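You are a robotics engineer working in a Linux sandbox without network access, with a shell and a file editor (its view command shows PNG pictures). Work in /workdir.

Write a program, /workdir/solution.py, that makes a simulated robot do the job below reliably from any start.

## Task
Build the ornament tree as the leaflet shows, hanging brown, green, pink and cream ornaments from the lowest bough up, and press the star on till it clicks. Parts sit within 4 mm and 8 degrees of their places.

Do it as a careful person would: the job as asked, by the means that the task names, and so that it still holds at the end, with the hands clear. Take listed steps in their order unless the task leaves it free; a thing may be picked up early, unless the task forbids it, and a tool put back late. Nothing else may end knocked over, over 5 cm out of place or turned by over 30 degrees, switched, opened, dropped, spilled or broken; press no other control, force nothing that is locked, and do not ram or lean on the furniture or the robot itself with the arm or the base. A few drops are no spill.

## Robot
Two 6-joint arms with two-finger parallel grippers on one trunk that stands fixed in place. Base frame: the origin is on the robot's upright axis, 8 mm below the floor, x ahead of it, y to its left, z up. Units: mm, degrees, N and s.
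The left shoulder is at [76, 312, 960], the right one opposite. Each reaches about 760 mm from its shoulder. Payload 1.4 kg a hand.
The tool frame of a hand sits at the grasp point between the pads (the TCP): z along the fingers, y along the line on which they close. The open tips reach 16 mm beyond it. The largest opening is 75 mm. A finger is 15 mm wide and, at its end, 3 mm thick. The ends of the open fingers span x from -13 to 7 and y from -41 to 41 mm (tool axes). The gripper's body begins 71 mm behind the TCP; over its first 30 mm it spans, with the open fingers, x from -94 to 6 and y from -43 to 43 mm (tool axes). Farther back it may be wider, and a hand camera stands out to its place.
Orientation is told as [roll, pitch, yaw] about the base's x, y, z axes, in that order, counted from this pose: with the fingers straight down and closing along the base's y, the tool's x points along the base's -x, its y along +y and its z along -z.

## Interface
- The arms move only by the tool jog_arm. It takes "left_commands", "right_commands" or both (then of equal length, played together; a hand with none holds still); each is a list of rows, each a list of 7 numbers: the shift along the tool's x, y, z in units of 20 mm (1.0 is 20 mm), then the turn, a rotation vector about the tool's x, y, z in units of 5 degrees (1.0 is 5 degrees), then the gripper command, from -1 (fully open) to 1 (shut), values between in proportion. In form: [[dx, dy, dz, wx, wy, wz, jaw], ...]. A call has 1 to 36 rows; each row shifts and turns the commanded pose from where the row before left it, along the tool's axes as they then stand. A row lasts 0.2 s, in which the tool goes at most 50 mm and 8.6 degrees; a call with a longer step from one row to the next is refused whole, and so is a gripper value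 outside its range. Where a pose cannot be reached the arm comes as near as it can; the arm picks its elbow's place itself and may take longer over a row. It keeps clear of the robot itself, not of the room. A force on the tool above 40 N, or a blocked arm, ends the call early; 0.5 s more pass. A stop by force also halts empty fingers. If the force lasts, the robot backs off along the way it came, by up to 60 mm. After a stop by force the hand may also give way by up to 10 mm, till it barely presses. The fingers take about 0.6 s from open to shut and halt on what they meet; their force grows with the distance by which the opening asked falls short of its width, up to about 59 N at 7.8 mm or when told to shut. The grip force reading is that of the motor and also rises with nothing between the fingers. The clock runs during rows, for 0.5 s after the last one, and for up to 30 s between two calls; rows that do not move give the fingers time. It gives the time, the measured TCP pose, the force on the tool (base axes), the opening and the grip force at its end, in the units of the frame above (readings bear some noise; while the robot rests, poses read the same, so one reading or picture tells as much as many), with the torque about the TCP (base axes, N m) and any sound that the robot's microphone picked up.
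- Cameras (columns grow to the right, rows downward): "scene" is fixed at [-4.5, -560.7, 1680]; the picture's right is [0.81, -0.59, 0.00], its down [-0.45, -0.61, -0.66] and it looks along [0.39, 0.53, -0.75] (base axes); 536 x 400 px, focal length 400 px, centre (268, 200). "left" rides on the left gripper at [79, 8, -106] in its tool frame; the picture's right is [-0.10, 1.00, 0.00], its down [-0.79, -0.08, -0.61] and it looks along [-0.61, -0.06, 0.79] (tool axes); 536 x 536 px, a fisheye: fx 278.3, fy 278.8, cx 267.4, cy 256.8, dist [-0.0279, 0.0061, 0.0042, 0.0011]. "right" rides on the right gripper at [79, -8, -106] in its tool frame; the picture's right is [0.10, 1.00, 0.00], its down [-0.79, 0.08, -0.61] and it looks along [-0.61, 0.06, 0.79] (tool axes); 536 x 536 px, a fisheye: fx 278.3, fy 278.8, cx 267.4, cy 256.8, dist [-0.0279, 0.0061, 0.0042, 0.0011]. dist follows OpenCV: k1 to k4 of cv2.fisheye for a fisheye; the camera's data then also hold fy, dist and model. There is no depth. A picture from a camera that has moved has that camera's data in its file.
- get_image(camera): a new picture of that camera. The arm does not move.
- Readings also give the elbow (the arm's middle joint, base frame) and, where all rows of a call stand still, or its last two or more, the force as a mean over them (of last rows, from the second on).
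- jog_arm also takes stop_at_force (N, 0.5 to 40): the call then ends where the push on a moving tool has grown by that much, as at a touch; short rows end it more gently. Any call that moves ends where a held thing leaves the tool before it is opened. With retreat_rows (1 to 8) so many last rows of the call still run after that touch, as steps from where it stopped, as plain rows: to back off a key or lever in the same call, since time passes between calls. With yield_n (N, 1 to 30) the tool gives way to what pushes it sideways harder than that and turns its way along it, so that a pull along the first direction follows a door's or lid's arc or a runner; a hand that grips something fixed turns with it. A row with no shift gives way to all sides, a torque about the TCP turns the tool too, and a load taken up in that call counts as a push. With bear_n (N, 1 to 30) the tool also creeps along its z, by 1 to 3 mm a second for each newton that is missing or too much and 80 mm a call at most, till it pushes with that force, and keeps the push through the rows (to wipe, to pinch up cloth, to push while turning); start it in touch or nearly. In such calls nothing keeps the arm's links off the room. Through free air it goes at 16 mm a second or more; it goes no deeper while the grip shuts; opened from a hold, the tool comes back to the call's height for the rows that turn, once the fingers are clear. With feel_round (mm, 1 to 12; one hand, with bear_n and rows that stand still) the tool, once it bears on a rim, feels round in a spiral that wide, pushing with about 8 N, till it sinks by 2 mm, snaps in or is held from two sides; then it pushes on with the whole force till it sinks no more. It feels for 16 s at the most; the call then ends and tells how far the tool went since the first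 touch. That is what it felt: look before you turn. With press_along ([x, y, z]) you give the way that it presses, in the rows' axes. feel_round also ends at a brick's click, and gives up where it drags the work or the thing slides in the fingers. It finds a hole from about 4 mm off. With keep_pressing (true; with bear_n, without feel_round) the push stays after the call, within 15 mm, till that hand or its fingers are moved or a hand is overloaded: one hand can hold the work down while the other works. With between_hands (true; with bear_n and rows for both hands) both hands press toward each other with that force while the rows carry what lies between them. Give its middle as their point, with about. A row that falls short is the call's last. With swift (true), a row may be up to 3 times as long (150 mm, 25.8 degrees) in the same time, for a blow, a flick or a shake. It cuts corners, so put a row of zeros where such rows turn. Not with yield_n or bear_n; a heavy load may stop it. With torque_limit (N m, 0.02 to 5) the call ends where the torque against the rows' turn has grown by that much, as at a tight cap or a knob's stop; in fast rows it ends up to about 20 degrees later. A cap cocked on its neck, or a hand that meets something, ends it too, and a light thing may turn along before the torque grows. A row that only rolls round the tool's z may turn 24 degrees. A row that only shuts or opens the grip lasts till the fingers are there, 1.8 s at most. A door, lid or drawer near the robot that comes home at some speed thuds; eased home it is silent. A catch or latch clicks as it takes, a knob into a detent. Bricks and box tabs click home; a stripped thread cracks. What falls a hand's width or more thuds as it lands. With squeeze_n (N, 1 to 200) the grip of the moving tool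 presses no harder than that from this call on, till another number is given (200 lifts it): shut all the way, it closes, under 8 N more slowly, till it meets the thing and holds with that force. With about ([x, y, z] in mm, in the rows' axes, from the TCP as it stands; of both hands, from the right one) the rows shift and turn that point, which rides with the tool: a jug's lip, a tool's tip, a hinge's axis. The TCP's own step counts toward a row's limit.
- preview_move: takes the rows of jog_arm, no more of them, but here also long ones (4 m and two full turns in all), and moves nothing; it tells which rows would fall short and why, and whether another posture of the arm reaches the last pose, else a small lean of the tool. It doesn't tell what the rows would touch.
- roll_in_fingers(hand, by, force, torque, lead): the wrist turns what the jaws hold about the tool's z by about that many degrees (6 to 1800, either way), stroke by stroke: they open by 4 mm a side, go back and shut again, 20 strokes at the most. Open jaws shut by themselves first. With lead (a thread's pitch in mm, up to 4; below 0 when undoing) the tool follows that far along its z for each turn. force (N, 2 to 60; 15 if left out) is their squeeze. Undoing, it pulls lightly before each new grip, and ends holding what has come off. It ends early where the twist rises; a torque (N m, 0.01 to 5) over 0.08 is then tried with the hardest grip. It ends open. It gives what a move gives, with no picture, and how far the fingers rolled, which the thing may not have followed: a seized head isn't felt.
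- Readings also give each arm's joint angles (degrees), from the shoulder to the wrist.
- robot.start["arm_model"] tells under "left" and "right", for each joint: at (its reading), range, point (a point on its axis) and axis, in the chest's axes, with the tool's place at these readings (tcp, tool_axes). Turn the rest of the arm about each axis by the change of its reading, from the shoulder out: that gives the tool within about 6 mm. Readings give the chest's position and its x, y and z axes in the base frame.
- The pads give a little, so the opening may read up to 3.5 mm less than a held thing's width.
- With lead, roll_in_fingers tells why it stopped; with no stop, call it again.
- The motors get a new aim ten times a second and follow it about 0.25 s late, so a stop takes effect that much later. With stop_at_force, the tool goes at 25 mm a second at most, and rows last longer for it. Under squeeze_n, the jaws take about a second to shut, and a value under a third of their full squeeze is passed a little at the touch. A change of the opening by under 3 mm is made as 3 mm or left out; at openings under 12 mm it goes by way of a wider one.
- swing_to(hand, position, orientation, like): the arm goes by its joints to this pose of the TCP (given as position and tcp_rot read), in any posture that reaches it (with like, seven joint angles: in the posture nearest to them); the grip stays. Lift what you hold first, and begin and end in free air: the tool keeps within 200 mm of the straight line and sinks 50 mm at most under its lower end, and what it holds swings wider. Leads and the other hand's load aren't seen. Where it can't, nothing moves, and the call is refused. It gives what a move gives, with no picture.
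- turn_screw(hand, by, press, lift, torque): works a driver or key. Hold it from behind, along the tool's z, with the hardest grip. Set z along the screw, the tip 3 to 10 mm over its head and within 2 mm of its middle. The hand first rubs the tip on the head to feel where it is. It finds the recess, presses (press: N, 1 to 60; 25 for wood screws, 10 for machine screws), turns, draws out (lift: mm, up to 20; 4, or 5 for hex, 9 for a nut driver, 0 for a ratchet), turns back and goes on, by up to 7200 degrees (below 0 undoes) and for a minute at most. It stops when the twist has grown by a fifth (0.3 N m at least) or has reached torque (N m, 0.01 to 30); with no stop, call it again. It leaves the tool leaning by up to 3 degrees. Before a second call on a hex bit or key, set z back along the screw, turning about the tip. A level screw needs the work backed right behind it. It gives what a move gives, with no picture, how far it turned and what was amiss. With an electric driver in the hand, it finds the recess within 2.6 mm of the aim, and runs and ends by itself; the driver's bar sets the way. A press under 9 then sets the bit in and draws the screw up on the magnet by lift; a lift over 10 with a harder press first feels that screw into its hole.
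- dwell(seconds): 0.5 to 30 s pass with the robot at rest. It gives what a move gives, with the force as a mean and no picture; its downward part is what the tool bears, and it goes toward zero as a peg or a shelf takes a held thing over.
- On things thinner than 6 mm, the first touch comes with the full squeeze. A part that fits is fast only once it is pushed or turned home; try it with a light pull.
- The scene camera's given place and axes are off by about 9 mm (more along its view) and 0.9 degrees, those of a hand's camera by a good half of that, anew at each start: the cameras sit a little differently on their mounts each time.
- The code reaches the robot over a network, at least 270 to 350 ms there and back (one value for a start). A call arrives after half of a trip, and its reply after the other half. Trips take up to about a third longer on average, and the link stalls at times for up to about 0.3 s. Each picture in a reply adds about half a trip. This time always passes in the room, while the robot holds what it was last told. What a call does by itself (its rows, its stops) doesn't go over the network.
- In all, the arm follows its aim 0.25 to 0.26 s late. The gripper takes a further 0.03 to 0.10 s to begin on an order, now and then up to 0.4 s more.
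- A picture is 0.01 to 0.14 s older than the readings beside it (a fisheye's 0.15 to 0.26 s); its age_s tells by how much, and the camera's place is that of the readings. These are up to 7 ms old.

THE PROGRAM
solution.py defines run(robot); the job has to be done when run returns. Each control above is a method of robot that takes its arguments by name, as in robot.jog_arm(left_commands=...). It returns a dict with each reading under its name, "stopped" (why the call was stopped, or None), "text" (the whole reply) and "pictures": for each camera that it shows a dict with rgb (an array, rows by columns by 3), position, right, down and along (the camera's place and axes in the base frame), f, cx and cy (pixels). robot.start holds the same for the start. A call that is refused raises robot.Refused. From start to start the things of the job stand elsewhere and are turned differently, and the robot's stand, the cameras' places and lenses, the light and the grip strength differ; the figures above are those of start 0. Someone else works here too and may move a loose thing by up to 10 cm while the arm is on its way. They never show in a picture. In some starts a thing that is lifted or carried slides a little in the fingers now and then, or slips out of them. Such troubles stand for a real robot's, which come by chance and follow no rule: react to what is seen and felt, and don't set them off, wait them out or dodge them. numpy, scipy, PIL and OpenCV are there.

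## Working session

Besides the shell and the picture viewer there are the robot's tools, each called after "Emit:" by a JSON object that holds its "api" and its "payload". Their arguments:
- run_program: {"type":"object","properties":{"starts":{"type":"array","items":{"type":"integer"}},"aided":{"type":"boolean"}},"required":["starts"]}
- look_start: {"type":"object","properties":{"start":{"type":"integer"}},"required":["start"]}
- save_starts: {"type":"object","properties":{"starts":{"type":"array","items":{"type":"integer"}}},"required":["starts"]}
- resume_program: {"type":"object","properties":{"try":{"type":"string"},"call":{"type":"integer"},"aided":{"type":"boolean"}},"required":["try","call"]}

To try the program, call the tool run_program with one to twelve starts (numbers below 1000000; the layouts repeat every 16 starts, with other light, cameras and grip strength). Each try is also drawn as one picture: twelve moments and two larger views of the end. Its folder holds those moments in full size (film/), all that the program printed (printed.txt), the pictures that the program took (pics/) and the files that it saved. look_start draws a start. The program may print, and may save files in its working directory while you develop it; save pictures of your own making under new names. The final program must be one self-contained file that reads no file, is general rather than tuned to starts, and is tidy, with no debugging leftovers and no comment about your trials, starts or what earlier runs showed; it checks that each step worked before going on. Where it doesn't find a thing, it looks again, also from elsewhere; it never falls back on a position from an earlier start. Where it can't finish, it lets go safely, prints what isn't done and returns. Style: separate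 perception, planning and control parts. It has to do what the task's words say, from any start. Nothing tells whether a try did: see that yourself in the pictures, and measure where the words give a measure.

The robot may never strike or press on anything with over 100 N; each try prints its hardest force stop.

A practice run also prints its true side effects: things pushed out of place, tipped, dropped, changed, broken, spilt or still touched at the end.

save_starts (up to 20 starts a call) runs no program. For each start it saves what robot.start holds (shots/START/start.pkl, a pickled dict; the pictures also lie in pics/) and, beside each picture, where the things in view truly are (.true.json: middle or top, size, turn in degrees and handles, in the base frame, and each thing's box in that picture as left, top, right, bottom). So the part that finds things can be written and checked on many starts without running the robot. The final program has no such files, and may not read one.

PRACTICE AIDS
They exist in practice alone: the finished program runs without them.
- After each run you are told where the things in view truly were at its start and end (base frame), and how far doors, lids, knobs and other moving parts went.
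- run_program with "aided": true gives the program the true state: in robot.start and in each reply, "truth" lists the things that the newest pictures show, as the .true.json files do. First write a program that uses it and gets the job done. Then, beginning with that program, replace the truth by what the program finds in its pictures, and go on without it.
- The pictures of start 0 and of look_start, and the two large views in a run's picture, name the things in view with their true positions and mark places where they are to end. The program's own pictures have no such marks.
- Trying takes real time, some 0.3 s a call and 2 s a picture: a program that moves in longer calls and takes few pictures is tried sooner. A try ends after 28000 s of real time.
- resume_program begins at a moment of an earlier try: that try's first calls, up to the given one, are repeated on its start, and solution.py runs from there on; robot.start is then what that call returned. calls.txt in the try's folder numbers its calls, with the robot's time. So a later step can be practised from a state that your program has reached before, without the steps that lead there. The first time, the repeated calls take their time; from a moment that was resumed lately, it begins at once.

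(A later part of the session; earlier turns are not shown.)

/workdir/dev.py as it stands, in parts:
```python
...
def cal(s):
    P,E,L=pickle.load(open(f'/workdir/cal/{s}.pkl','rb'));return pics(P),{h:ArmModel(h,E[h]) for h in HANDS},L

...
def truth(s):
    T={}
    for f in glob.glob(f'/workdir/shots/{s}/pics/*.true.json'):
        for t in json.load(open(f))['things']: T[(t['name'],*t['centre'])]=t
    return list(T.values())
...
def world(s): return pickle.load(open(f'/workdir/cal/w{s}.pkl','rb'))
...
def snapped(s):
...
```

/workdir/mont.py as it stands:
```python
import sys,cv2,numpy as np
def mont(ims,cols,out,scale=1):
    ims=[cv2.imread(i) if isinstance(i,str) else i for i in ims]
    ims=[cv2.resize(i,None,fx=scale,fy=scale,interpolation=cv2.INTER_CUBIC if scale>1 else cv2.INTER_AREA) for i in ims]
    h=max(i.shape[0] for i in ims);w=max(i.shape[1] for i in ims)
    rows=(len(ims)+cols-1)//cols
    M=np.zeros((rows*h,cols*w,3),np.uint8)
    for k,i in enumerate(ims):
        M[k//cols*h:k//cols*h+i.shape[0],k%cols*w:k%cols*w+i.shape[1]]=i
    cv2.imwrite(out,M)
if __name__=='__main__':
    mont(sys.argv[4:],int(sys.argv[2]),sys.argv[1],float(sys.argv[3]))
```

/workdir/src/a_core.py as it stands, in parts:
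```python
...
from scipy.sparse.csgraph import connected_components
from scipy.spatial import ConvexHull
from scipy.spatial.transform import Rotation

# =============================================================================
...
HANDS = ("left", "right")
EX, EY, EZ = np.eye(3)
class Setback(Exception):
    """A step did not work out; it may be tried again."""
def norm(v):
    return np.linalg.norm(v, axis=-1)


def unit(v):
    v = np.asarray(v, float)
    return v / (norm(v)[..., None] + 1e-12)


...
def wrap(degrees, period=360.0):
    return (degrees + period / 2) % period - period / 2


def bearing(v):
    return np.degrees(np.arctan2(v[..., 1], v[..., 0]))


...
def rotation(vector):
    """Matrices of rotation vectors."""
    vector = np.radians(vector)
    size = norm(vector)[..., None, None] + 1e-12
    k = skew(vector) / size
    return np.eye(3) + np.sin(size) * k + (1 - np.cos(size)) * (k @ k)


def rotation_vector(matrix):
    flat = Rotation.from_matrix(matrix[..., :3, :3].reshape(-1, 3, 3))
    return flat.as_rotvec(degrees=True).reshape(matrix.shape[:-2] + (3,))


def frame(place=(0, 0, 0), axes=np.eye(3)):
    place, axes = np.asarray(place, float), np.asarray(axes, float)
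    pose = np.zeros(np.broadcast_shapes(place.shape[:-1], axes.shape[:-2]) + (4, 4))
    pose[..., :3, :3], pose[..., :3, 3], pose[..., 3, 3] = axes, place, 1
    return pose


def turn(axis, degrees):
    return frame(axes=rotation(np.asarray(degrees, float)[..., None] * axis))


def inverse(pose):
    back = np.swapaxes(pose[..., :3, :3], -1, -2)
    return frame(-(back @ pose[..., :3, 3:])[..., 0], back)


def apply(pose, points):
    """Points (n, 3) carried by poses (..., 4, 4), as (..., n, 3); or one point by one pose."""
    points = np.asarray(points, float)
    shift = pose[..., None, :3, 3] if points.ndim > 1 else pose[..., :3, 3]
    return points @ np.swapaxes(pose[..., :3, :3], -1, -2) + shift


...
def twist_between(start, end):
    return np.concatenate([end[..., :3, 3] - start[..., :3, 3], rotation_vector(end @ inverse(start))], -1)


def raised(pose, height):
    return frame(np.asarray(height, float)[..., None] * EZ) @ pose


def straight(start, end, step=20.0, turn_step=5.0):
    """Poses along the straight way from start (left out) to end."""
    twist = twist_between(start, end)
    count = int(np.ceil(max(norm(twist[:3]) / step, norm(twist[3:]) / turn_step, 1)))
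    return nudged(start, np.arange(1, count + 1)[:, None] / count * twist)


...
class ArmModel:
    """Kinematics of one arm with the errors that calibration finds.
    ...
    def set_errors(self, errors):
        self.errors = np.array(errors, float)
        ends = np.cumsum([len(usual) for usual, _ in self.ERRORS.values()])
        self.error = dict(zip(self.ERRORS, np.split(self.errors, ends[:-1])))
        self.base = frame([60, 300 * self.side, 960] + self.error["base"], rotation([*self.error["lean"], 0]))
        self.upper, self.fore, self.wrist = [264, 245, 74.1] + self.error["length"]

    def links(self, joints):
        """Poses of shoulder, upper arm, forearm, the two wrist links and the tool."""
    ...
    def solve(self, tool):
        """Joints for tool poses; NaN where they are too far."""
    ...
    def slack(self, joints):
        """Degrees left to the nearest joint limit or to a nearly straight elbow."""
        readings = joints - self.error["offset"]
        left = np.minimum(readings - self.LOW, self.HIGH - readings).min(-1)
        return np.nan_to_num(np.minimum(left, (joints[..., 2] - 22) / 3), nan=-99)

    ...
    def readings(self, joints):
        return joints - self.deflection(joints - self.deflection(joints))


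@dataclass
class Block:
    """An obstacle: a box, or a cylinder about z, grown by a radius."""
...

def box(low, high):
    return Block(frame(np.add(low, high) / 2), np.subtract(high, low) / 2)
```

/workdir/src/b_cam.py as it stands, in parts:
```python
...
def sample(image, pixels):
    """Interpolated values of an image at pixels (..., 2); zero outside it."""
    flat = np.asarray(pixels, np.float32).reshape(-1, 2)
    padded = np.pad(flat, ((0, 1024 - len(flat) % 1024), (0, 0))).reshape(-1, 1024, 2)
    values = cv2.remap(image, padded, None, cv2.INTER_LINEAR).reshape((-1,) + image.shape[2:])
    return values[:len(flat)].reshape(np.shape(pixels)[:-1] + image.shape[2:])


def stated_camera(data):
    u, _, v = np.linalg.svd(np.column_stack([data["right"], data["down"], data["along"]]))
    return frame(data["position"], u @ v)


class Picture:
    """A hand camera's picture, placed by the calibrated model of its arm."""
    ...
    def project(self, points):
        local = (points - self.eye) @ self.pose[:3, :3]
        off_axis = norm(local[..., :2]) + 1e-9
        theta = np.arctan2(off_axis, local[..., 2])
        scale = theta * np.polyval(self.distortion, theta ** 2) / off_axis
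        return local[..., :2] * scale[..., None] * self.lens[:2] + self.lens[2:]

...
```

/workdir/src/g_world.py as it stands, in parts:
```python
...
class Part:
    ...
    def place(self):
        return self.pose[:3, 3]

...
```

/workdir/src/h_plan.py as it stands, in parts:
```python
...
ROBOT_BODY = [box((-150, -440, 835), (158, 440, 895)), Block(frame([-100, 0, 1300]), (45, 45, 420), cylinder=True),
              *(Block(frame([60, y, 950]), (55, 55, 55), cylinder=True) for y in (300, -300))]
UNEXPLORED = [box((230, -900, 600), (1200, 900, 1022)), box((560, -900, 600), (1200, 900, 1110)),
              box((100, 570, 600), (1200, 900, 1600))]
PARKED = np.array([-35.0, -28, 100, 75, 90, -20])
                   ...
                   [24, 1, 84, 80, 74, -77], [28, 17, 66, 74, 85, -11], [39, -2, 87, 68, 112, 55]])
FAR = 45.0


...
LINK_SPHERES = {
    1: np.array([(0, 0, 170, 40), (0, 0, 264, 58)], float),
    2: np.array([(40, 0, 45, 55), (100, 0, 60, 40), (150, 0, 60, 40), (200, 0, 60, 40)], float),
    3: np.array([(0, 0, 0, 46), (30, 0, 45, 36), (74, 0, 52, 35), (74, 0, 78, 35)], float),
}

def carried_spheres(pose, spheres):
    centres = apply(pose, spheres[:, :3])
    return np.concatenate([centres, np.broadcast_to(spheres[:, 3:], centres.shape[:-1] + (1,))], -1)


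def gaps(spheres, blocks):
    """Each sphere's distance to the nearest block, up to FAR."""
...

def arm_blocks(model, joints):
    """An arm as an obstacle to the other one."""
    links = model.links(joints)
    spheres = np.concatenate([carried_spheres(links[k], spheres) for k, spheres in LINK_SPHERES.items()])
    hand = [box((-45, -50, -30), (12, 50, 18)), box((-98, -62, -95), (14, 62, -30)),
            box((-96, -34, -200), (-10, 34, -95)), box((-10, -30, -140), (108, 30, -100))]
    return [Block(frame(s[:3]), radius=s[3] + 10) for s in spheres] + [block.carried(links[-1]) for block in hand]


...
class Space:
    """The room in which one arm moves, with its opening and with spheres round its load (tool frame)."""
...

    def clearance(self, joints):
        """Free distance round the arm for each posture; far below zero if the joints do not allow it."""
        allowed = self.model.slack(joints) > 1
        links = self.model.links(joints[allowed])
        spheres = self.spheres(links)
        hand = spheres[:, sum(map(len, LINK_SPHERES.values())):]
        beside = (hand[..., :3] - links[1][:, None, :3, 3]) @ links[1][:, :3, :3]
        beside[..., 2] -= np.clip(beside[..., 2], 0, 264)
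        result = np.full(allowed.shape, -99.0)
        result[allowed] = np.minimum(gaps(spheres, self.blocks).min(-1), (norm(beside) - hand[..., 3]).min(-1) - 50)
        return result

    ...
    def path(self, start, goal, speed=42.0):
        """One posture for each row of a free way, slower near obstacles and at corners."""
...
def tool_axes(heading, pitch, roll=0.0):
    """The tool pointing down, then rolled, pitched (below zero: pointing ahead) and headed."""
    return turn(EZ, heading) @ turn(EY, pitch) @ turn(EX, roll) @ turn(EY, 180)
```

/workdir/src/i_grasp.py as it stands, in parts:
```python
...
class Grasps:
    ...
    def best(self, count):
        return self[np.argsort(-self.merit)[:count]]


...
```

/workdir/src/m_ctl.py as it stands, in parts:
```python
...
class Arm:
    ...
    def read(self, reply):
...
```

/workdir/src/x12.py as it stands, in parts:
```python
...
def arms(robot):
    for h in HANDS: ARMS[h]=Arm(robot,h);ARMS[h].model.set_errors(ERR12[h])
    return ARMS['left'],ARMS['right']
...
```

```bash
cd /workdir && cat src/f_find.py dev.py t2.py mk.sh src/dog.py src/e4.py mkworld.py mkcal.py
```

```text
# =============================================================================
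# Perception: finding the stand, the furniture and the parts
# =============================================================================

CELL = 3.0


def plane_grid(centre, half, height):
    steps = [np.arange(-h, h + 1, CELL) + c for c, h in zip(centre, np.broadcast_to(half, 2))]
    return np.stack(np.meshgrid(*steps, [height], indexing="ij"), -1)[:, :, 0]


def votes(pictures, material, points):
    """How well the pictures agree that these points show the material; near pictures count more."""
    total, weights = 0.0, 1e-9
    for picture in pictures:
        pixels = picture.project(points)
        weight = sample(picture.free, pixels) * (300 / np.maximum(norm(points - picture.eye), 200)) ** 3
        total, weights = total + weight * sample(picture.likeness[material], pixels) / 255, weights + weight
    return total / (weights + 0.1)


def showing(pictures, points, most):
    """The nearest pictures that have most of the points in view."""
    good = [picture for picture in pictures if sample(picture.free, picture.project(points)).mean() > 0.6]
    return sorted(good, key=lambda picture: norm(picture.eye - points.mean(0)))[:most]


def peaks(score, count, apart):
    tops = np.argwhere((score == ndimage.maximum_filter(score, round(2 * apart / CELL))) & (score > 0.04))
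    return [tuple(top) for top in sorted(tops, key=lambda top: -score[tuple(top)])[:count]]


def find_stand(pictures):
    """The pose of the post's shoulder, and the pictures that it was found in."""
    grid = plane_grid((450, 100), (350, 550), 750)
    disc = ndimage.gaussian_filter(votes(pictures, "walnut", grid), 35 / CELL)
    post = sum(votes(pictures, "wood", grid + height * EZ) for height in (90, 130, 170, 210)) / 4
    for top in peaks(np.sqrt(disc * ndimage.gaussian_filter(post, 1)), 3, 40):
        start = frame(grid[top] + POST * EZ)
        views = showing(pictures, apply(start, np.linspace(0, -POST, 8)[:, None] * EZ), 10)
        guesses = [Guess(STAND, raised(start, z) @ turn(EZ, yaw), (10, 10, 20, 2, 2, 20))
                   for z, yaw in ((0, 0), (-8, 30), (8, 60))]
        for guess in guesses:
            fit([guess], views, 14)
        best = max(guesses, key=lambda guess: guess.support)
        if best.support > 0.4:
            return best.pose, views
    raise Setback("the stand is not to be seen")


def slab(centre, yaw, half, low, high):
    return Block(frame([*centre[:2], (low + high) / 2]) @ turn(EZ, yaw), np.array([*half, (high - low) / 2]))


def find_furniture(pictures, height):
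    """The table top and the two boards on it, the left board first."""
    grid = plane_grid((600, 150), (600, 950), height)
    green = ndimage.gaussian_filter(votes(pictures, "table", grid), 1)
    labels, _ = ndimage.label(ndimage.binary_opening(green > 0.35, iterations=2))
    large = np.bincount(labels.ravel())[labels] * (labels > 0) > 1000
    centre, size, yaw = cv2.minAreaRect(np.float32(grid[large][:, :2]))
    if size[0] > size[1]:
        size, yaw = size[::-1], yaw + 90
    table = slab(centre, wrap(yaw, 180), np.divide(size, 2), height - 300, height)
    wood = votes(pictures, "board", grid + BOARD * EZ) * (table.distance(grid) < 1)
    boards = []
    for _ in range(2):
        options = []
        for yaw in np.arange(-44.0, 45, 2):
            turning = cv2.getRotationMatrix2D(np.divide(wood.shape[::-1], 2), -yaw, 1)
            turned = cv2.warpAffine(wood, turning, wood.shape[::-1])
            score = cv2.blur(turned, (91, 95)) - 0.8 * cv2.blur(turned, (101, 105))
            _, best, _, cell = cv2.minMaxLoc(score)
            options.append((best, yaw, grid[0, 0, :2] + CELL * (cv2.invertAffineTransform(turning) @ [*cell, 1])[::-1]))
        _, yaw, centre = max(options, key=lambda option: option[0])
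        boards.append(slab(centre, yaw, (145, 138), height - 20, height + BOARD))
        wood *= boards[-1].distance(grid) > 20
    return table, sorted(boards, key=lambda board: -board.pose[1, 3])


def find_leaflet(cloud, table, height):
    """The leaflet as a slanted slab: the plane that holds most landmarks above the table."""
    points = cloud[(cloud[:, 2] > height + 25) & (table.distance(cloud - 350 * EZ) < 50)]
    if len(points) < 20:
        raise Setback("the leaflet is not to be seen")
    a, b, c = np.random.default_rng(0).choice(points, (3, 300))
    normals = unit(np.cross(b - a, c - a))
    on_plane = (abs(normals @ points.T - dot(normals, a)[:, None]) < 5) & (norm(normals) > 0.5)[:, None]
    points = points[on_plane[on_plane.sum(1).argmax()]]
    pose = frame(points.mean(0), axes_along(np.linalg.svd(points - points.mean(0))[2][2], EZ))
    low, high = np.percentile(apply(inverse(pose), points)[:, 1], [1, 99])
    foot, margin = (height - pose[2, 3]) / pose[2, 0], max(LEAFLET[0] - (high - low) - 15, 30)
    return box((foot, low - margin, -6), (foot + LEAFLET[1], high + margin, 6)).carried(pose)


class ColourSpace:
    """The pictures' votes for a part's materials in the space round a place."""

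    def __init__(self, kind, pictures, place, floors):
        size = norm(kind.corners).max()
        heights = np.arange(min(floors) - 6, max(floors) + min(2 * size, 82), CELL)
        grid = plane_grid(place[:2], size + 15, 0)[:, :, None] + heights[:, None] * EZ
        self.kind, self.origin = kind, grid[0, 0, 0]
        self.votes = {material: votes(pictures, material, grid) for material in kind.probes[0]}

    def mean(self, material, poses, points):
        cells = np.moveaxis((apply(poses, points) - self.origin) / CELL, -1, 0)
        return ndimage.map_coordinates(self.votes[material], cells, order=1).mean(-1)

    def match(self, poses):
        inside, outside = self.kind.probes
        main, *others = (self.mean(material, poses, points) for material, points in inside.items())
        return np.maximum(main - 0.7 * self.mean(self.kind.material, poses, outside), 0) * (1 + sum(others))


def likely_poses(space, rests, place, floors):
    """A few distinct poses whose colours match, bred from random ones that rest in the given way."""
    kind, random, count = space.kind, np.random.default_rng(0), 700
    places = np.column_stack([random.normal(place[:2], 6, (count, 2)), random.choice(floors, count)])
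    poses = frame(places) @ turn(EZ, random.uniform(0, 360, count)) @ random.choice(raised(rests, -kind.lowest(rests)), count)

    def distinct(poses, count):
        match, chosen = space.match(poses), []
        for _ in range(count):
            chosen.append(poses[match.argmax()])
            match[np.einsum("aij,bij->ab", poses[:, :3, :3], (chosen[-1] @ kind.alike)[:, :3, :3]).max(1) > 2.8] -= 9
        return np.array(chosen)

    poses = distinct(poses, 6)
    for step in (4, 3, 2, 1.5, 1):
        twists = random.normal(0, step, (6, 40, 6)) * [1, 1, 0.5, 0.7, 0.7, 2] * (np.arange(40) > 0)[:, None]
        brood = nudged(poses[:, None], twists)
        poses = brood[np.arange(6), space.match(brood).argmax(1)]
    return distinct(poses, 2)


def settle(kind, pictures, place, floors):
    """The best fit of a part that rests near a place, with its merit."""
    best, views = (0.0, None), showing(pictures, place + mirrored((15, 15, 10)), 6)
    if not views:
        return best
    space = ColourSpace(kind, views, place, floors)
    poses = np.concatenate([likely_poses(space, rests, place, floors) for rests in kind.rests])
    match = space.match(poses)
    for k in np.argsort(-match)[:np.count_nonzero(match > max(0.55 * match.max(), 0.08))]:
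        guess = Guess(kind.shape, poses[k], (5, 5, 4, 8, 8, 12))
        fit([guess], views[:4], 5)
        merit = np.mean([guess.support, *guess.seen.values()]) * min(space.match(guess.pose) / 0.4, 1) ** 0.5
        best = max(best, (merit, guess), key=lambda option: option[0])
        if not 0.12 < best[0] < 0.85:
            break
    return best


def find_parts(kind, pictures, centre, half, floors, taken, count):
    """Fits of a kind of part in a region of the table, away from the blocks taken: (merit, guess), the best first."""
    scores, thickness = [], -kind.lowest(kind.rests).max()
    for floor in floors:
        grid = plane_grid(centre, half, floor + thickness)
        level = votes(pictures, kind.material, grid) ** 2 * np.all([block.distance(grid) > 0 for block in taken], 0)
        scores.append(ndimage.gaussian_filter(level, 9 / CELL) - ndimage.gaussian_filter(level, 26 / CELL))
    score = np.max(scores, 0)
    places = []
    for top in peaks(score, 20 if kind.family == "bough" else count, 22):
        labels, _ = ndimage.label(score > 0.4 * score[top])
        patch = grid[(labels == labels[top]) & (norm(grid - grid[top]) < (200 if kind.family == "bough" else 30))]
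        if all(norm(patch.mean(0) - place) > 20 for place in places):
            places.append(patch.mean(0))
    found = [settle(kind, pictures, place, floors) for place in places[:count]]
    return sorted((option for option in found if option[1]), key=lambda option: -option[0])


import os
os.environ['OMP_NUM_THREADS']='1';os.environ['OPENBLAS_NUM_THREADS']='1'
import time,glob,pickle,json,sys
for _f in sorted(glob.glob('/workdir/src/[a-z]_*.py')): exec(compile(open(_f).read(),_f,'exec'))
np.set_printoptions(precision=2,suppress=True,linewidth=170)
from mont import mont
def rpy_pose(p,r): return frame(p,Rotation.from_euler('xyz',r,degrees=True).as_matrix()@np.diag([-1.,1,-1]))
def mounts(s):
    d=pickle.load(open(f'/workdir/shots/{s}/start.pkl','rb'))
    return {h:inverse(rpy_pose(d[h+'_position'],d[h+'_tcp_rot']))@stated_camera(d['pictures'][h]) for h in HANDS}
def crop(p,c,half,scale,pts=None,flip=True,gain=1):
    u=p.project(np.asarray(c,float)) if len(c)==3 else np.asarray(c,float);s=-scale if flip else scale;W=int(2*half*scale)
    M=np.array([[s,0,W/2-s*u[0]],[0,s,W/2-s*u[1]]]);im=cv2.warpAffine(cv2.convertScaleAbs(p.rgb[...,::-1],alpha=gain),M,(W,W),flags=cv2.INTER_CUBIC)
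    for k,P in enumerate(pts or []):
        P=np.atleast_2d(P);uv=p.project(P) if P.shape[-1]==3 else P
        for x in uv*s+M[:,2]:
            if abs(x).max()<1e4: cv2.circle(im,tuple(int(v) for v in np.round(x*4)),4,[(0,0,255),(255,255,0),(255,0,255),(0,255,0)][k%4],-1,cv2.LINE_AA,2)
    return im
def pics(path):
    out=[]
    for d in pickle.load(open(path,'rb')) if isinstance(path,str) else path:
        p=Picture.__new__(Picture);p.__dict__.update(d);out.append(p)
    return out
def ortho(p,origin,ax,ay,xr,yr,res=0.25,grid=10,gain=1):
    xs=np.arange(xr[0],xr[1],res);ys=np.arange(yr[1],yr[0],-res)
    uv=p.project(np.asarray(origin,float)+xs[None,:,None]*ax+ys[:,None,None]*ay).astype(np.float32)
    im=cv2.remap(cv2.convertScaleAbs(p.rgb[...,::-1],alpha=gain),uv,None,cv2.INTER_CUBIC)
    if grid:
        for x in range(int(np.ceil(xr[0]/grid))*grid,int(xr[1]),grid):
            for y in range(int(np.ceil(yr[0]/grid))*grid,int(yr[1]),grid):
                cv2.circle(im,(int(round((x-xr[0])/res)),int(round((yr[1]-y)/res))),2 if x%(5*grid)==0 and y%(5*grid)==0 else 1,(0,0,255) if x==0 or y==0 else (255,255,0),-1)
    return im
def cal(s):
    P,E,L=pickle.load(open(f'/workdir/cal/{s}.pkl','rb'));return pics(P),{h:ArmModel(h,E[h]) for h in HANDS},L

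def show(gs,p,half=None,size=300,c=None,gain=1.3):
    g=gs[0];c=g.pose[:3,3] if c is None else c;h=(half or 45)*278/norm(c-p.eye)
    return crop(p,c,h,size/2/h,[apply(g.pose,m[1]) for g in gs for m in visible_marks(g,gs,p)],gain=gain)
def truth(s):
    T={}
    for f in glob.glob(f'/workdir/shots/{s}/pics/*.true.json'):
        for t in json.load(open(f))['things']: T[(t['name'],*t['centre'])]=t
    return list(T.values())
def true_places(s,kind,T):
    t=truth(s);st=[x for x in t if 'stand' in x['name']][0];d=T[:3,3]-np.add(st['centre'],[0,0,112.5])
    w=kind.name.split();return [(x['centre']+d,x['yaw'],x['tilt']) for x in t if all(a in x['name'].split() for a in w) and (kind is not TRUNK or 'turned' in x['name'])]
def world(s): return pickle.load(open(f'/workdir/cal/w{s}.pkl','rb'))
def edges(b):
    if b.cylinder: return apply(b.pose,circle(b.half[0],16)+b.half[2]*EZ)
    c=mirrored(b.half);return apply(b.pose,np.concatenate([np.linspace(p,q,30) for p,q in itertools.combinations(c,2) if (p!=q).sum()==1]))
def snapped(s):
    W=world(s)
    for p in W.loose:
        if p.kind.family=='bough' or angle(p.pose[:3,2],EZ)<8: p.pose=frame([*p.place[:2],W.height+18+{'bough':14,'bead':17.5,'trunk':32.5,'ornament':22}[p.kind.family]])@turn(EZ,bearing(p.pose[:3,0]))
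    W.furniture[8:12]=[box((-31, -17, -16), (31, 17, -6.5)).carried(p.pose) for p in W.loose if p.kind.family=='bough']
    K={k.name:k for k in KIT}
    for p in W.loose: p.kind=K[p.kind.name]
    return W
exec(open('dev.py').read())
M={h:ArmModel(h) for h in HANDS};rng=np.random.default_rng(0);G={k:random_grasps(k,6000 if k.family=='ornament' else 2000,rng) for k in KIT}
for s in map(int,sys.argv[1:]):
  for yaw in (0,90):
    W=snapped(s);t0=time.time();W.stand=frame(W.stand[:3,3])@turn(EZ,yaw+[t for t in truth(s) if 'stand' in t['name']][0]['yaw']);out=[]
    for st in sum(leaflet_steps(),[]):
        k=st.kind;parts=[p for p in W.loose if p.kind is k];r='';got=None
        for h in HANDS:
            for p in parts:
                g=picking(M[h],W.blocks(p),p.pose,G[k])
                if any(len(placing(M[h],W.blocks(p),k,W.stand@st.way@a,g)) for a in k.alike): r+=h[0].upper();got=p;break
        if not got and parts:
            got=parts[0];r='('+''.join(h[0] for h in HANDS if len(picking(M[h],W.blocks(got),got.pose,G[k])))+('^' if angle(got.pose[:3,2],EZ)<10 else '_')+''.join(h[0] for h in HANDS if len(placing(M[h],W.blocks(got),k,W.stand@st.way,G[k])))+')'
        if got: W.loose.remove(got)
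        W.built.append(Part(k,st.way[-1]));out.append(k.family[:2]+':'+r)
    print(s,round(time.time()-t0),round(wrap(bearing(W.stand[:3,0]),180)),*out,flush=True)
#!/bin/bash
# usage: mk.sh SECONDS file... ; builds a practice solution.py with a hard real-time watchdog
T=$1; shift
( sed "s/WATCHDOG_S/$T/" src/dog.py; cat "$@" ) > solution.py && python3 -m py_compile solution.py && date
import faulthandler as _fh, sys as _sys
_fh.dump_traceback_later(WATCHDOG_S, exit=True, file=open('watchdog.txt','w'))
_sys.stdout=open('log.txt','w',buffering=1)
import pickle
def run(robot):
    arms={h:Arm(robot,h) for h in HANDS};P=[]
    def travel(a,q):
        o=arms[HANDS[a.hand=='left']];a.run_path(Space(a.model,ROBOT_BODY+UNEXPLORED+arm_blocks(o.model,o.joints)).path(a.joints,q));print(a.hand,a.reply['time_s'],a.tool[:3,3],a.force)
    try:
        for a in arms.values():
            print(a.follow(straight(a.tool,frame([*a.tool[:2,3],1065])@tool_axes(0,-25))))
        for a in arms.values(): travel(a,PARKED)
        for a in arms.values():
            for q in SURVEY: travel(a,q);P.append(a.picture())
            travel(a,PARKED)
    finally:
        print(a.reply['text']);pickle.dump([p.__dict__ for p in P],open('pics.pkl','wb'))
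exec(open('dev.py').read())
for s in map(int,sys.argv[1:]):
    P,M,(L,T)=cal(s);t0=time.time();W=World(P,L,T);pickle.dump(W,open(f'cal/w{s}.pkl','wb'))
    B=inverse(W.boards[1].pose);A=inverse(W.boards[0].pose)
    print(s,round(time.time()-t0),len(W.loose),[p.kind.name for p in W.loose if not any(norm(p.place-c)<27 for c,_,_ in true_places(s,p.kind,T))],np.mean([apply(B,p.place) for p in W.loose if 'drop' in p.kind.name],0).round(),np.mean([apply(A,p.place) for p in W.loose if 'bough' in p.kind.name],0).round(),[round(angle(p.pose[:3,2],EZ)) for p in W.loose])
exec(open('dev.py').read())
for s in map(int,sys.argv[1:]):
    P=pics(glob.glob(f'runs/00[67]_start{s}/pics.pkl')[0]);M={h:ArmModel(h) for h in HANDS};t0=time.time()
    C=Calibration(P,M);T,V=find_stand(P);C.level(np.degrees(np.cross(EZ,T[:3,2])),V);T,V=find_stand(P)
    t=[t for t in truth(s) if 'stand' in t['name']][0];d=T[:3,3]-np.add(t['centre'],[0,0,112.5])
    print(s,round(time.time()-t0),d,np.degrees(np.cross(EZ,T[:3,2])),wrap(bearing(T[:3,0])-t['yaw'],90).round(1),np.median(C.miss).round(2),np.array([M[h].error['offset'][1] for h in HANDS]))
    for p in P: p.__dict__.pop('likeness');p.__dict__.pop('colours')
    pickle.dump(([p.__dict__ for p in P],{h:M[h].errors for h in HANDS},(C.cloud,T)),open(f'cal/{s}.pkl','wb'))
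```

View /workdir/start0/pics/000_scene.png

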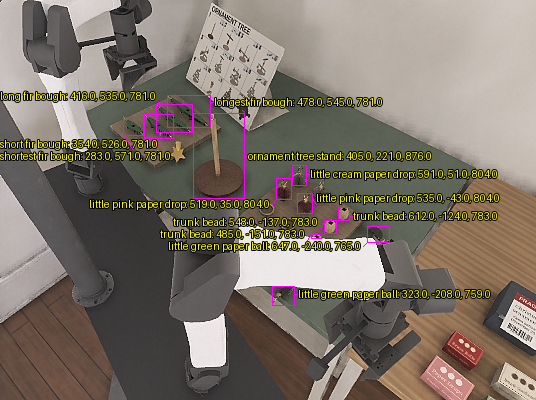

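```bash
cd /workdir && cat > t4.py <<'EOF'
exec(open('dev.py').read())
for s in range(16):
    W=snapped(s);t=[t for t in truth(s) if 'stand' in t['name']][0]
    print(s,'stand',W.stand[:3,3].round(),round(t['yaw']),'boughs',[(*p.place[:2].round().astype(int).tolist(),round(wrap(bearing(p.pose[:3,0]),180))) for p in W.loose if p.kind.family=='bough'],'star',[(p.place.round().tolist(),p.pose[:3,2].round(1).tolist(),round(abs(p.pose[2,1]),2)) for p in W.loose if p.kind is STAR], 'B',W.boards[1].pose[:2,3].round())
ims=[]
for s in (0,3,12,7):
    P,M,(L,T)=cal(s);h=T[2,3]-POST-DISC+25
    xs=np.arange(800,100,-1.5);ys=np.arange(800,-500,-1.5)
    G=np.stack(np.meshgrid(xs,ys,[h],indexing='ij'),-1)[:,:,0];best=np.zeros(G.shape[:2]);im=np.zeros(G.shape,np.uint8)
    for p in P:
        uv=p.project(G);w=sample(p.free,uv)/norm(G-p.eye)**2;c=sample(p.rgb,uv)[...,::-1];m=w>best;im[m]=c[m];best[m]=w[m]
    ims.append(cv2.convertScaleAbs(im,alpha=1.3))
cv2.imwrite('v/top4.png',np.vstack([np.hstack(ims[:2]),np.hstack(ims[2:])]))
EOF
timeout 200 python3 t4.py
```

```text
0 stand [401. 228. 986.] -66 boughs [(471, 553, -81), (409, 544, -81), (346, 534, -81), (275, 578, -81)] star [([340.0, 386.0, 758.0], [-0.6, -0.7, -0.4], np.float64(0.86))] B [500. -55.]
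1 stand [566. -33. 969.] 162 boughs [(656, 292, 74), (595, 309, 74), (537, 327, 74), (490, 397, 74)] star [([438.0, 482.0, 741.0], [0.8, 0.5, 0.2], np.float64(0.87))] B [ 451. -270.]
2 stand [464. 279. 967.] 3 boughs [(477, 584, -87), (414, 581, -87), (350, 578, -87), (285, 631, -87)] star [([223.0, 486.0, 744.0], [0.4, -0.9, 0.2], np.float64(0.87))] B [432. -29.]
3 stand [446.  14. 983.] -107 boughs [(643, 263, 81), (581, 273, 81), (519, 284, 81), (465, 348, 81)] star [([400.0, 341.0, 758.0], [0.4, 0.9, 0.2], np.float64(0.88))] B [ 397. -301.]
4 stand [372. 350. 982.] 177 boughs [(391, 665, -72), (331, 643, -72), (270, 626, -72), (193, 659, -72)] star [([177.0, 500.0, 758.0], [-0.7, -0.5, -0.4], np.float64(0.89))] B [450. -41.]
5 stand [402. 201. 985.] -174 boughs [(523, 463, 83), (461, 471, 83), (398, 479, 83), (342, 544, 83)] star [([258.0, 401.0, 760.0], [-0.9, 0.1, -0.4], np.float64(0.9))] B [ 376. -135.]
6 stand [332. 203. 973.] 113 boughs [(409, 474, 86), (345, 479, 86), (282, 484, 86), (223, 543, 86)] star [([156.0, 526.0, 749.0], [0.1, -0.9, 0.4], np.float64(0.7))] B [ 354. -135.]
7 stand [523. 143. 985.] 168 boughs [(547, 515, -85), (483, 509, -85), (420, 503, -84), (352, 552, -85)] star [([506.0, 359.0, 760.0], [-0.5, -0.8, -0.3], np.float64(0.94))] B [ 472. -129.]
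8 stand [340. 219. 983.] -167 boughs [(510, 537, 84), (447, 544, 84), (384, 551, 84), (326, 612, 84)] star [([295.0, 435.0, 765.0], [-1.0, 0.1, -0.1], np.float64(1.0))] B [ 307. -115.]
9 stand [459.  35. 984.] 133 boughs [(578, 324, 81), (516, 333, 81), (454, 343, 81), (400, 407, 81)] star [([330.0, 245.0, 768.0], [-0.6, 0.8, -0.1], np.float64(1.0))] B [ 398. -301.]
10 stand [465. 195. 970.] -149 boughs [(538, 531, 84), (476, 538, 84), (413, 546, 84), (355, 609, 84)] star [([301.0, 564.0, 752.0], [-1.0, 0.2, -0.2], np.float64(0.98))] B [ 471. -122.]
11 stand [411.  60. 988.] -111 boughs [(556, 380, -85), (495, 375, -84), (431, 369, -85), (362, 419, -85)] star [([373.0, 214.0, 763.0], [0.4, -0.8, -0.4], np.float64(0.88))] B [ 468. -200.]
12 stand [567. 129. 969.] -110 boughs [(645, 521, -80), (583, 511, -80), (520, 500, -80), (448, 545, -80)] star [([432.0, 377.0, 747.0], [-0.2, 1.0, -0.1], np.float64(0.99))] B [ 480. -146.]
13 stand [396. 167. 990.] 136 boughs [(486, 531, -79), (424, 519, -79), (362, 508, -79), (289, 550, -79)] star [([238.0, 451.0, 767.0], [-0.1, 1.0, 0.2], np.float64(0.98))] B [ 454. -133.]
14 stand [370. 200. 976.] 25 boughs [(477, 490, -80), (414, 480, -80), (353, 470, -81), (281, 514, -81)] star [([250.0, 423.0, 755.0], [1.0, -0.1, 0.0], np.float64(1.0))] B [ 394. -130.]
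15 stand [466. 169. 981.] -170 boughs [(508, 436, 78), (445, 449, 78), (383, 462, 78), (332, 530, 78)] star [([247.0, 445.0, 757.0], [-0.6, 0.7, -0.4], np.float64(0.86))] B [ 358. -169.]
```

View /workdir/v/top4.png

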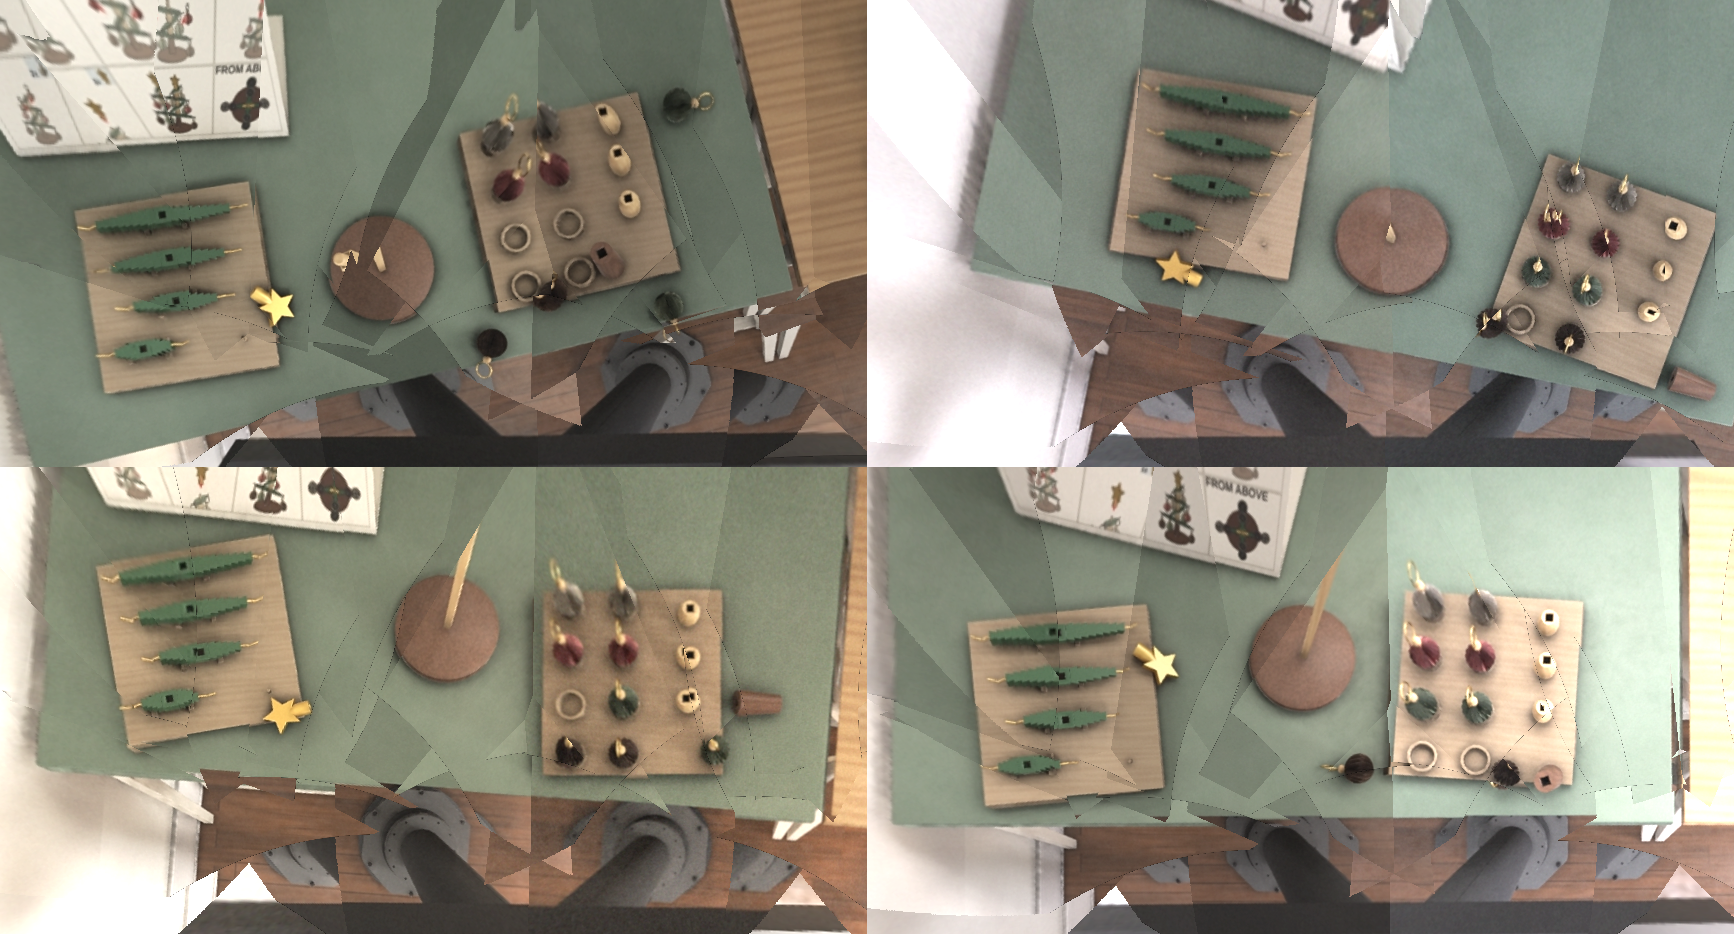

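```bash
cd /workdir
cat > src/x.py <<'EOF'
import pickle,time,sys
np.set_printoptions(precision=2,suppress=True,linewidth=170)
class _U(pickle.Unpickler):
    def find_class(self,m,n): return globals()[n] if m=='__main__' else super().find_class(m,n)
def _load(f): return _U(open(f,'rb')).load()
def which(robot):
    return min(range(16),key=lambda s:norm(np.subtract(_load(f'/workdir/shots/{s}/start.pkl')['left_position'],robot.start['left_position'])))
EOF
cat > src/e5.py <<'EOF'
def run(robot):
    import os
    print(os.getcwd(),os.path.exists('/workdir/cal/w13.pkl'),os.listdir('.'),os.listdir('..')[:20])
    print(which(robot))
EOF
./mk.sh 100 src/[a-z]_*.py src/x.py src/e5.py
```

```text
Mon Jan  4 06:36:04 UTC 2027
```

Emit:
{"api": "run_program", "payload": {"starts": [13]}}

```text
start 13: the program ran to its end; ended at 0 s after 0 calls; force stops 0; side effects: none; picture: runs/008_start13/film.png
truly, at the start (base frame, mm): ornament tree stand middle [400.0, 168.0, 877.0], turned 136.0 degrees; turned trunk middle [423.0, 3.0, 799.0], turned 74.0 degrees; longest fir bough middle [489.0, 530.0, 782.0], turned -79.0 degrees; little brown paper ball middle [335.0, -207.0, 805.0], turned -114.0 degrees; little brown paper ball middle [338.0, -329.0, 767.0], turned 143.0 degrees; trunk bead middle [420.0, -214.0, 784.0], turned -94.0 degrees; long fir bough middle [427.0, 518.0, 782.0], turned -79.0 degrees; little green paper ball middle [419.0, -322.0, 767.0], turned 177.0 degrees; little green paper ball middle [335.0, 6.0, 805.0], turned 3.0 degrees; trunk bead middle [485.0, -219.0, 784.0], turned -94.0 degrees; short fir bough middle [365.0, 506.0, 782.0], turned -79.0 degrees; little pink paper drop middle [505.0, -45.0, 805.0],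 turned -94.0 degrees; little pink paper drop middle [499.0, -125.0, 805.0], turned -94.0 degrees; trunk bead middle [549.0, -224.0, 784.0], turned -94.0 degrees; shortest fir bough middle [293.0, 548.0, 782.0], turned -79.0 degrees; little cream paper drop middle [578.0, -51.0, 805.0], turned -94.0 degrees
truly, at the end (base frame, mm): ornament tree stand middle [400.0, 168.0, 877.0], turned 136.0 degrees; turned trunk middle [423.0, 3.0, 799.0], turned 74.0 degrees; longest fir bough middle [489.0, 530.0, 782.0], turned -79.0 degrees; little brown paper ball middle [335.0, -207.0, 805.0], turned -114.0 degrees; little brown paper ball middle [338.0, -329.0, 767.0], turned 143.0 degrees; trunk bead middle [420.0, -214.0, 784.0], turned -94.0 degrees; long fir bough middle [427.0, 518.0, 782.0], turned -79.0 degrees; little green paper ball middle [419.0, -322.0, 767.0], turned 177.0 degrees; little green paper ball middle [335.0, 6.0, 805.0], turned 3.0 degrees; trunk bead middle [485.0, -219.0, 784.0], turned -94.0 degrees; short fir bough middle [365.0, 506.0, 782.0], turned -79.0 degrees; little pink paper drop middle [505.0, -45.0, 805.0], turned -94.0 degrees; little pink paper drop middle [499.0, -125.0, 805.0], turned -94.0 degrees; trunk bead middle [549.0, -224.0, 784.0], turned -94.0 degrees; shortest fir bough middle [293.0, 548.0, 782.0], turned -79.0 degrees; little cream paper drop middle [578.0, -51.0, 805.0], turned -94.0 degrees
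```

```bash
cd /workdir && cat $(ls -d runs/* | tail -1)/log.txt; ls $(ls -d runs/* | tail -1)
```

```text
/workdir/runs/008_start13 True ['log.txt', '.link', 'solution.py', 'printed.txt', 'pics', 'watchdog.txt'] ['006_start2', '007_start9', '008_start13', '007_start10', '007_start8', '007_start14', '003_start12', '006_start0', '007_start13', '003_start28', '006_start3', '007_start15', '006_start1', '007_start6', '007_start4', '007_start11', '007_start5', '005_start12', '007_start7', '002_start12']
13
film
film.png
log.txt
pics
printed.txt
solution.py
watchdog.txt
```

```bash
cd /workdir && python3 - <<'EOF'
import re
p='src/a_core.py';s=open(p).read()
s=s.replace("from scipy.spatial import ConvexHull\n","from scipy.spatial import ConvexHull\nfrom scipy.spatial.distance import cdist\n")
s=s.replace('''def box(low, high):''','''class Cluster:
    """An obstacle made of spheres (x, y, z, radius)."""

    def __init__(self, spheres):
        self.centres, self.radii = spheres[:, :3], spheres[:, 3]
        self.half, self.radius = np.ptp(self.centres, axis=0) / 2, self.radii.max()
        self.pose = frame(self.centres.min(0) + self.half)

    def distance(self, points):
        return (cdist(points, self.centres) - self.radii).min(-1)


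def box(low, high):''')
open(p,'w').write(s)
p='src/h_plan.py';s=open(p).read()
a=s.index('def arm_blocks');b=s.index('@dataclass\nclass Space')
s=s[:a]+s[b:]
s=s.replace('''    def clearance(self, joints):''','''    def obstacles(self, joints):
        """The arm in a posture, as the other arm has to reckon with it."""
        spheres = self.spheres(self.model.links(joints))
        return [Cluster(spheres[:ARM_SPHERES] + [0, 0, 0, 10]), Cluster(spheres[ARM_SPHERES:])]

    def clearance(self, joints):''').replace("spheres[:, sum(map(len, LINK_SPHERES.values())):]","spheres[:, ARM_SPHERES:]").replace('''}


def carried_spheres''','''}
ARM_SPHERES = sum(map(len, LINK_SPHERES.values()))


def carried_spheres''')
s+='''def viewpoint(space, start, target, sight_blocks, rate, random, distance=170.0):
    """A posture from which the camera has a free view of a target; rate judges the directions to look from."""
    count, model = 4000, space.model
    heading = bearing(target - model.base[:3, 3]) + random.normal(0, 12, count)
    axes = tool_axes(heading, random.uniform(-115, 20, count), random.uniform(-85, 85, count))
    rays = rotation(random.uniform([-18, -24, 0], [18, 0, 0], (count, 3))) @ EZ
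    away = distance + random.exponential(45, count)
    tools = frame(target) @ axes @ turn(EZ, random.uniform(-110, 110, count)) @ frame(-CAMERA - away[:, None] * rays)
    joints, toward = model.solve(tools), unit(apply(tools, CAMERA) - target)
    merit = rate(toward) - away / 120 - np.nan_to_num(norm(joints - start)) / 300
    order = np.argsort(-merit)
    for batch in np.array_split(order[model.slack(joints[order]) > 4], 12):
        runs = np.linspace(12, away[batch], 20, axis=1)[..., None]
        sight = np.concatenate([target + runs * toward[batch, None], np.full(runs.shape, 4.0)], -1)
        good = batch[(gaps(sight, sight_blocks).min(-1) > 0) & (space.clearance(joints[batch]) > 20)]
        if len(good):
            return joints[good[0]]
    raise Setback("found no place to look from")


'''
s=s.replace("FAR = 45.0\n","CAMERA = np.array([79.0, 0, -106])\nFAR = 45.0\n")
open(p,'w').write(s)
EOF
cat > src/m_ctl.py <<'EOF'
# =============================================================================
# Control
# =============================================================================

def stated_tool(reply, hand):
    axes = Rotation.from_euler("xyz", reply[hand + "_tcp_rot"], degrees=True).as_matrix()
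    return frame(reply[hand + "_position"], axes @ np.diag([-1.0, 1, -1]))


class Arm:
    """One arm, commanded in true poses; its load is a part in the tool frame."""

    def __init__(self, robot, hand):
        self.robot, self.hand = robot, hand
        self.nominal, self.model = ArmModel(hand), ArmModel(hand)
        self.mount = inverse(stated_tool(robot.start, hand)) @ stated_camera(robot.start["pictures"][hand])
        self.jaw, self.load = -1.0, None
        self.read(robot.start)

    def read(self, reply):
        self.reply = reply
        self.stated = stated_tool(reply, self.hand)
        self.readings = self.nominal.solve(self.stated)
        if np.isnan(self.readings).any():
            self.readings = np.delete(reply[self.hand + "_joint angles"], 2)
        self.opening = reply[self.hand + "_grip_width"]
        self.force = np.array(reply[self.hand + "_force"])

    @property
    def joints(self):
        return self.model.joints(self.readings)

    @property
    def tool(self):
        return self.model.tool(self.joints)

    def space(self, blocks):
        load = carried_spheres(self.load.pose, self.load.kind.spheres) if self.load else np.zeros((0, 4))
        return Space(self.model, blocks, self.opening, load)

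    @property
    def obstacles(self):
        return self.space([]).obstacles(self.joints)

    def jog(self, rows, **options):
        self.read(self.robot.jog_arm(**{self.hand + "_commands": rows}, **options))
        return not self.reply["stopped"] and "out of reach" not in self.reply["text"]

    def still(self, count):
        return [[0.0] * 6 + [self.jaw]] * count

    def rows(self, poses):
        joints = self.model.solve(np.asarray(poses))
        if np.isnan(joints).any():
            raise Setback("a pose is out of reach")
        rows, last = [], self.stated
        for goal in self.nominal.tool(self.model.readings(joints)):
            for pose in straight(last, goal, 48, 8.4):
                step, last = inverse(last) @ pose, pose
                rows.append(np.r_[step[:3, 3] / 20, rotation_vector(step) / 5, self.jaw].tolist())
        return rows

    def follow(self, poses, rest=0, **options):
        """Runs through the poses; tells whether it came to the end."""
        rows = self.rows(poses) + self.still(rest)
        return all(self.jog(rows[k:k + 36], **options) for k in range(0, len(rows), 36))

    def move(self, pose, step=8.0, **options):
        return self.follow(straight(self.tool, pose, step, step / 3), **options)

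    def run_path(self, path):
        if not self.follow(self.model.tool(path), rest=1):
            raise Setback(f"the {self.hand} arm was held up on its way")

    def open_to(self, width):
        self.jaw = max(1 - width / 37.5, -1)
        self.jog(self.still(1))

    def shut(self, force):
        self.jaw = 1.0
        self.jog(self.still(1), squeeze_n=force)

    def picture(self):
        data = self.robot.get_image(camera=self.hand)["pictures"][self.hand]
        return Picture(self.hand, data, self.mount, self.opening, self.model)


EOF
cat > src/n_crew.py <<'EOF'
class Crew:
    """Both arms, moving clear of each other and of all that is known."""

    def __init__(self, robot):
        self.arms = [Arm(robot, hand) for hand in HANDS]
        self.random = np.random.default_rng(0)
        self.world = None

    def other(self, arm):
        return self.arms[arm is self.arms[0]]

    def blocks(self, without=None):
        return self.world.blocks(without) if self.world else ROBOT_BODY + UNEXPLORED

    def make_room(self, arm, postures):
        """Parks the other arm if it stands near any of these postures."""
        other = self.other(arm)
        if gaps(arm.space([]).spheres(arm.model.links(postures)), other.obstacles).min() < 20:
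            self.travel(other, PARKED)

    def travel(self, arm, joints):
        if abs(arm.joints - joints).max() > 0.2:
            arm.run_path(arm.space(self.blocks() + self.other(arm).obstacles).path(arm.joints, joints))

    def go(self, arm, joints):
        self.make_room(arm, np.linspace(arm.joints, joints, 12)[1:])
        self.travel(arm, joints)

    def unfold(self):
        for arm in self.arms:
            arm.move(frame([*arm.tool[:2, 3], 1065]) @ tool_axes(0, -25), 20)
        for arm in self.arms:
            self.travel(arm, PARKED)

    def look(self, arm, target, rate, distance=170.0):
        """A picture of a target; the other arm stays where it is if it holds something."""
        other = self.other(arm)
        blocks = self.blocks() + (other.obstacles if other.load else [])
        screens = [block for block in blocks if block.distance(target[None])[0] > 8]
        joints = viewpoint(arm.space(blocks), arm.joints, target, screens, rate, self.random, distance)
        (self.travel if other.load else self.go)(arm, joints)
        return arm.picture()


EOF
cat >> src/x.py <<'EOF'
PICS=[]
_jog=Arm.jog
def _j(self,rows,**o):
    ok=_jog(self,rows,**o);r=self.reply
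    print(f"  {r['time_s']:.0f} {self.hand[0]} n{len(rows)}",o or '',self.tool[:3,3].round(1),'F',self.force.round(),'w',self.opening,r['stopped'] or '',r.get('sound') or '','' if ok else r['text'][:300]);return ok
Arm.jog=_j
_pic=Arm.picture
def _p(self):
    p=_pic(self);PICS.append(dict(p.__dict__));pickle.dump(PICS,open('pics.pkl','wb'));return p
Arm.picture=_p
def truly(robot,name,cam='scene'):
    return [(t['centre'],t['yaw'],t['tilt']) for t in robot.get_image(camera=cam)['truth'] if name in t['name']]
def setup(robot):
    s=which(robot);C=Crew(robot);_,E,_=_load(f'/workdir/cal/{s}.pkl')
    for a in C.arms: a.model.set_errors(E[a.hand])
    C.unfold();W=C.world=_load(f'/workdir/cal/w{s}.pkl');K={k.name:k for k in KIT}
    for p in W.loose: p.kind=K[p.kind.name]
    return C,W
EOF
cat > src/e5.py <<'EOF'
def run(robot):
    C,W=setup(robot);L,R=C.arms
    print(type(robot.start['truth']),str(robot.start['truth'])[:400])
    c=np.array([430,-20,1130.])
    a=frame(c)@tool_axes(-70,-80)@turn(EZ,-45)@frame(-4*EZ);b=frame(c)@tool_axes(70,-80)@turn(EZ,-45)@frame(-4*EZ)
    L.open_to(25);R.open_to(40)
    C.travel(L,L.model.solve(a));C.travel(R,R.model.solve(b@frame(-60*EZ)))
    for d in (30,15,0):
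        R.move(b@frame(-d*EZ));print(d,R.space(L.obstacles).clearance(R.joints[None]),twist_between(R.tool,b@frame(-d*EZ)))
    print(R.reply['text']);L.picture();R.picture();R.move(b@frame(-60*EZ));C.travel(R,PARKED)
    g=frame(W.stand[:3,3]-60*EZ)@tool_axes(-44,-70)
    C.travel(L,L.model.solve(g@frame(-50*EZ)));L.move(g);L.picture();print(truly(robot,'stand'));L.shut(20);print(truly(robot,'stand'))
    L.move(raised(g,10),2,stop_at_force=15);print(truly(robot,'stand'));L.move(g,2)
    for d in (3,6,10,0): L.move(g@frame(d*EY),2,stop_at_force=15);print(truly(robot,'stand'))
    print(L.reply['text']);L.open_to(30);L.move(g@frame(-50*EZ))
EOF
./mk.sh 400 src/[a-z]_*.py src/x.py src/e5.py
```

```text
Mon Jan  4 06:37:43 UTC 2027
```

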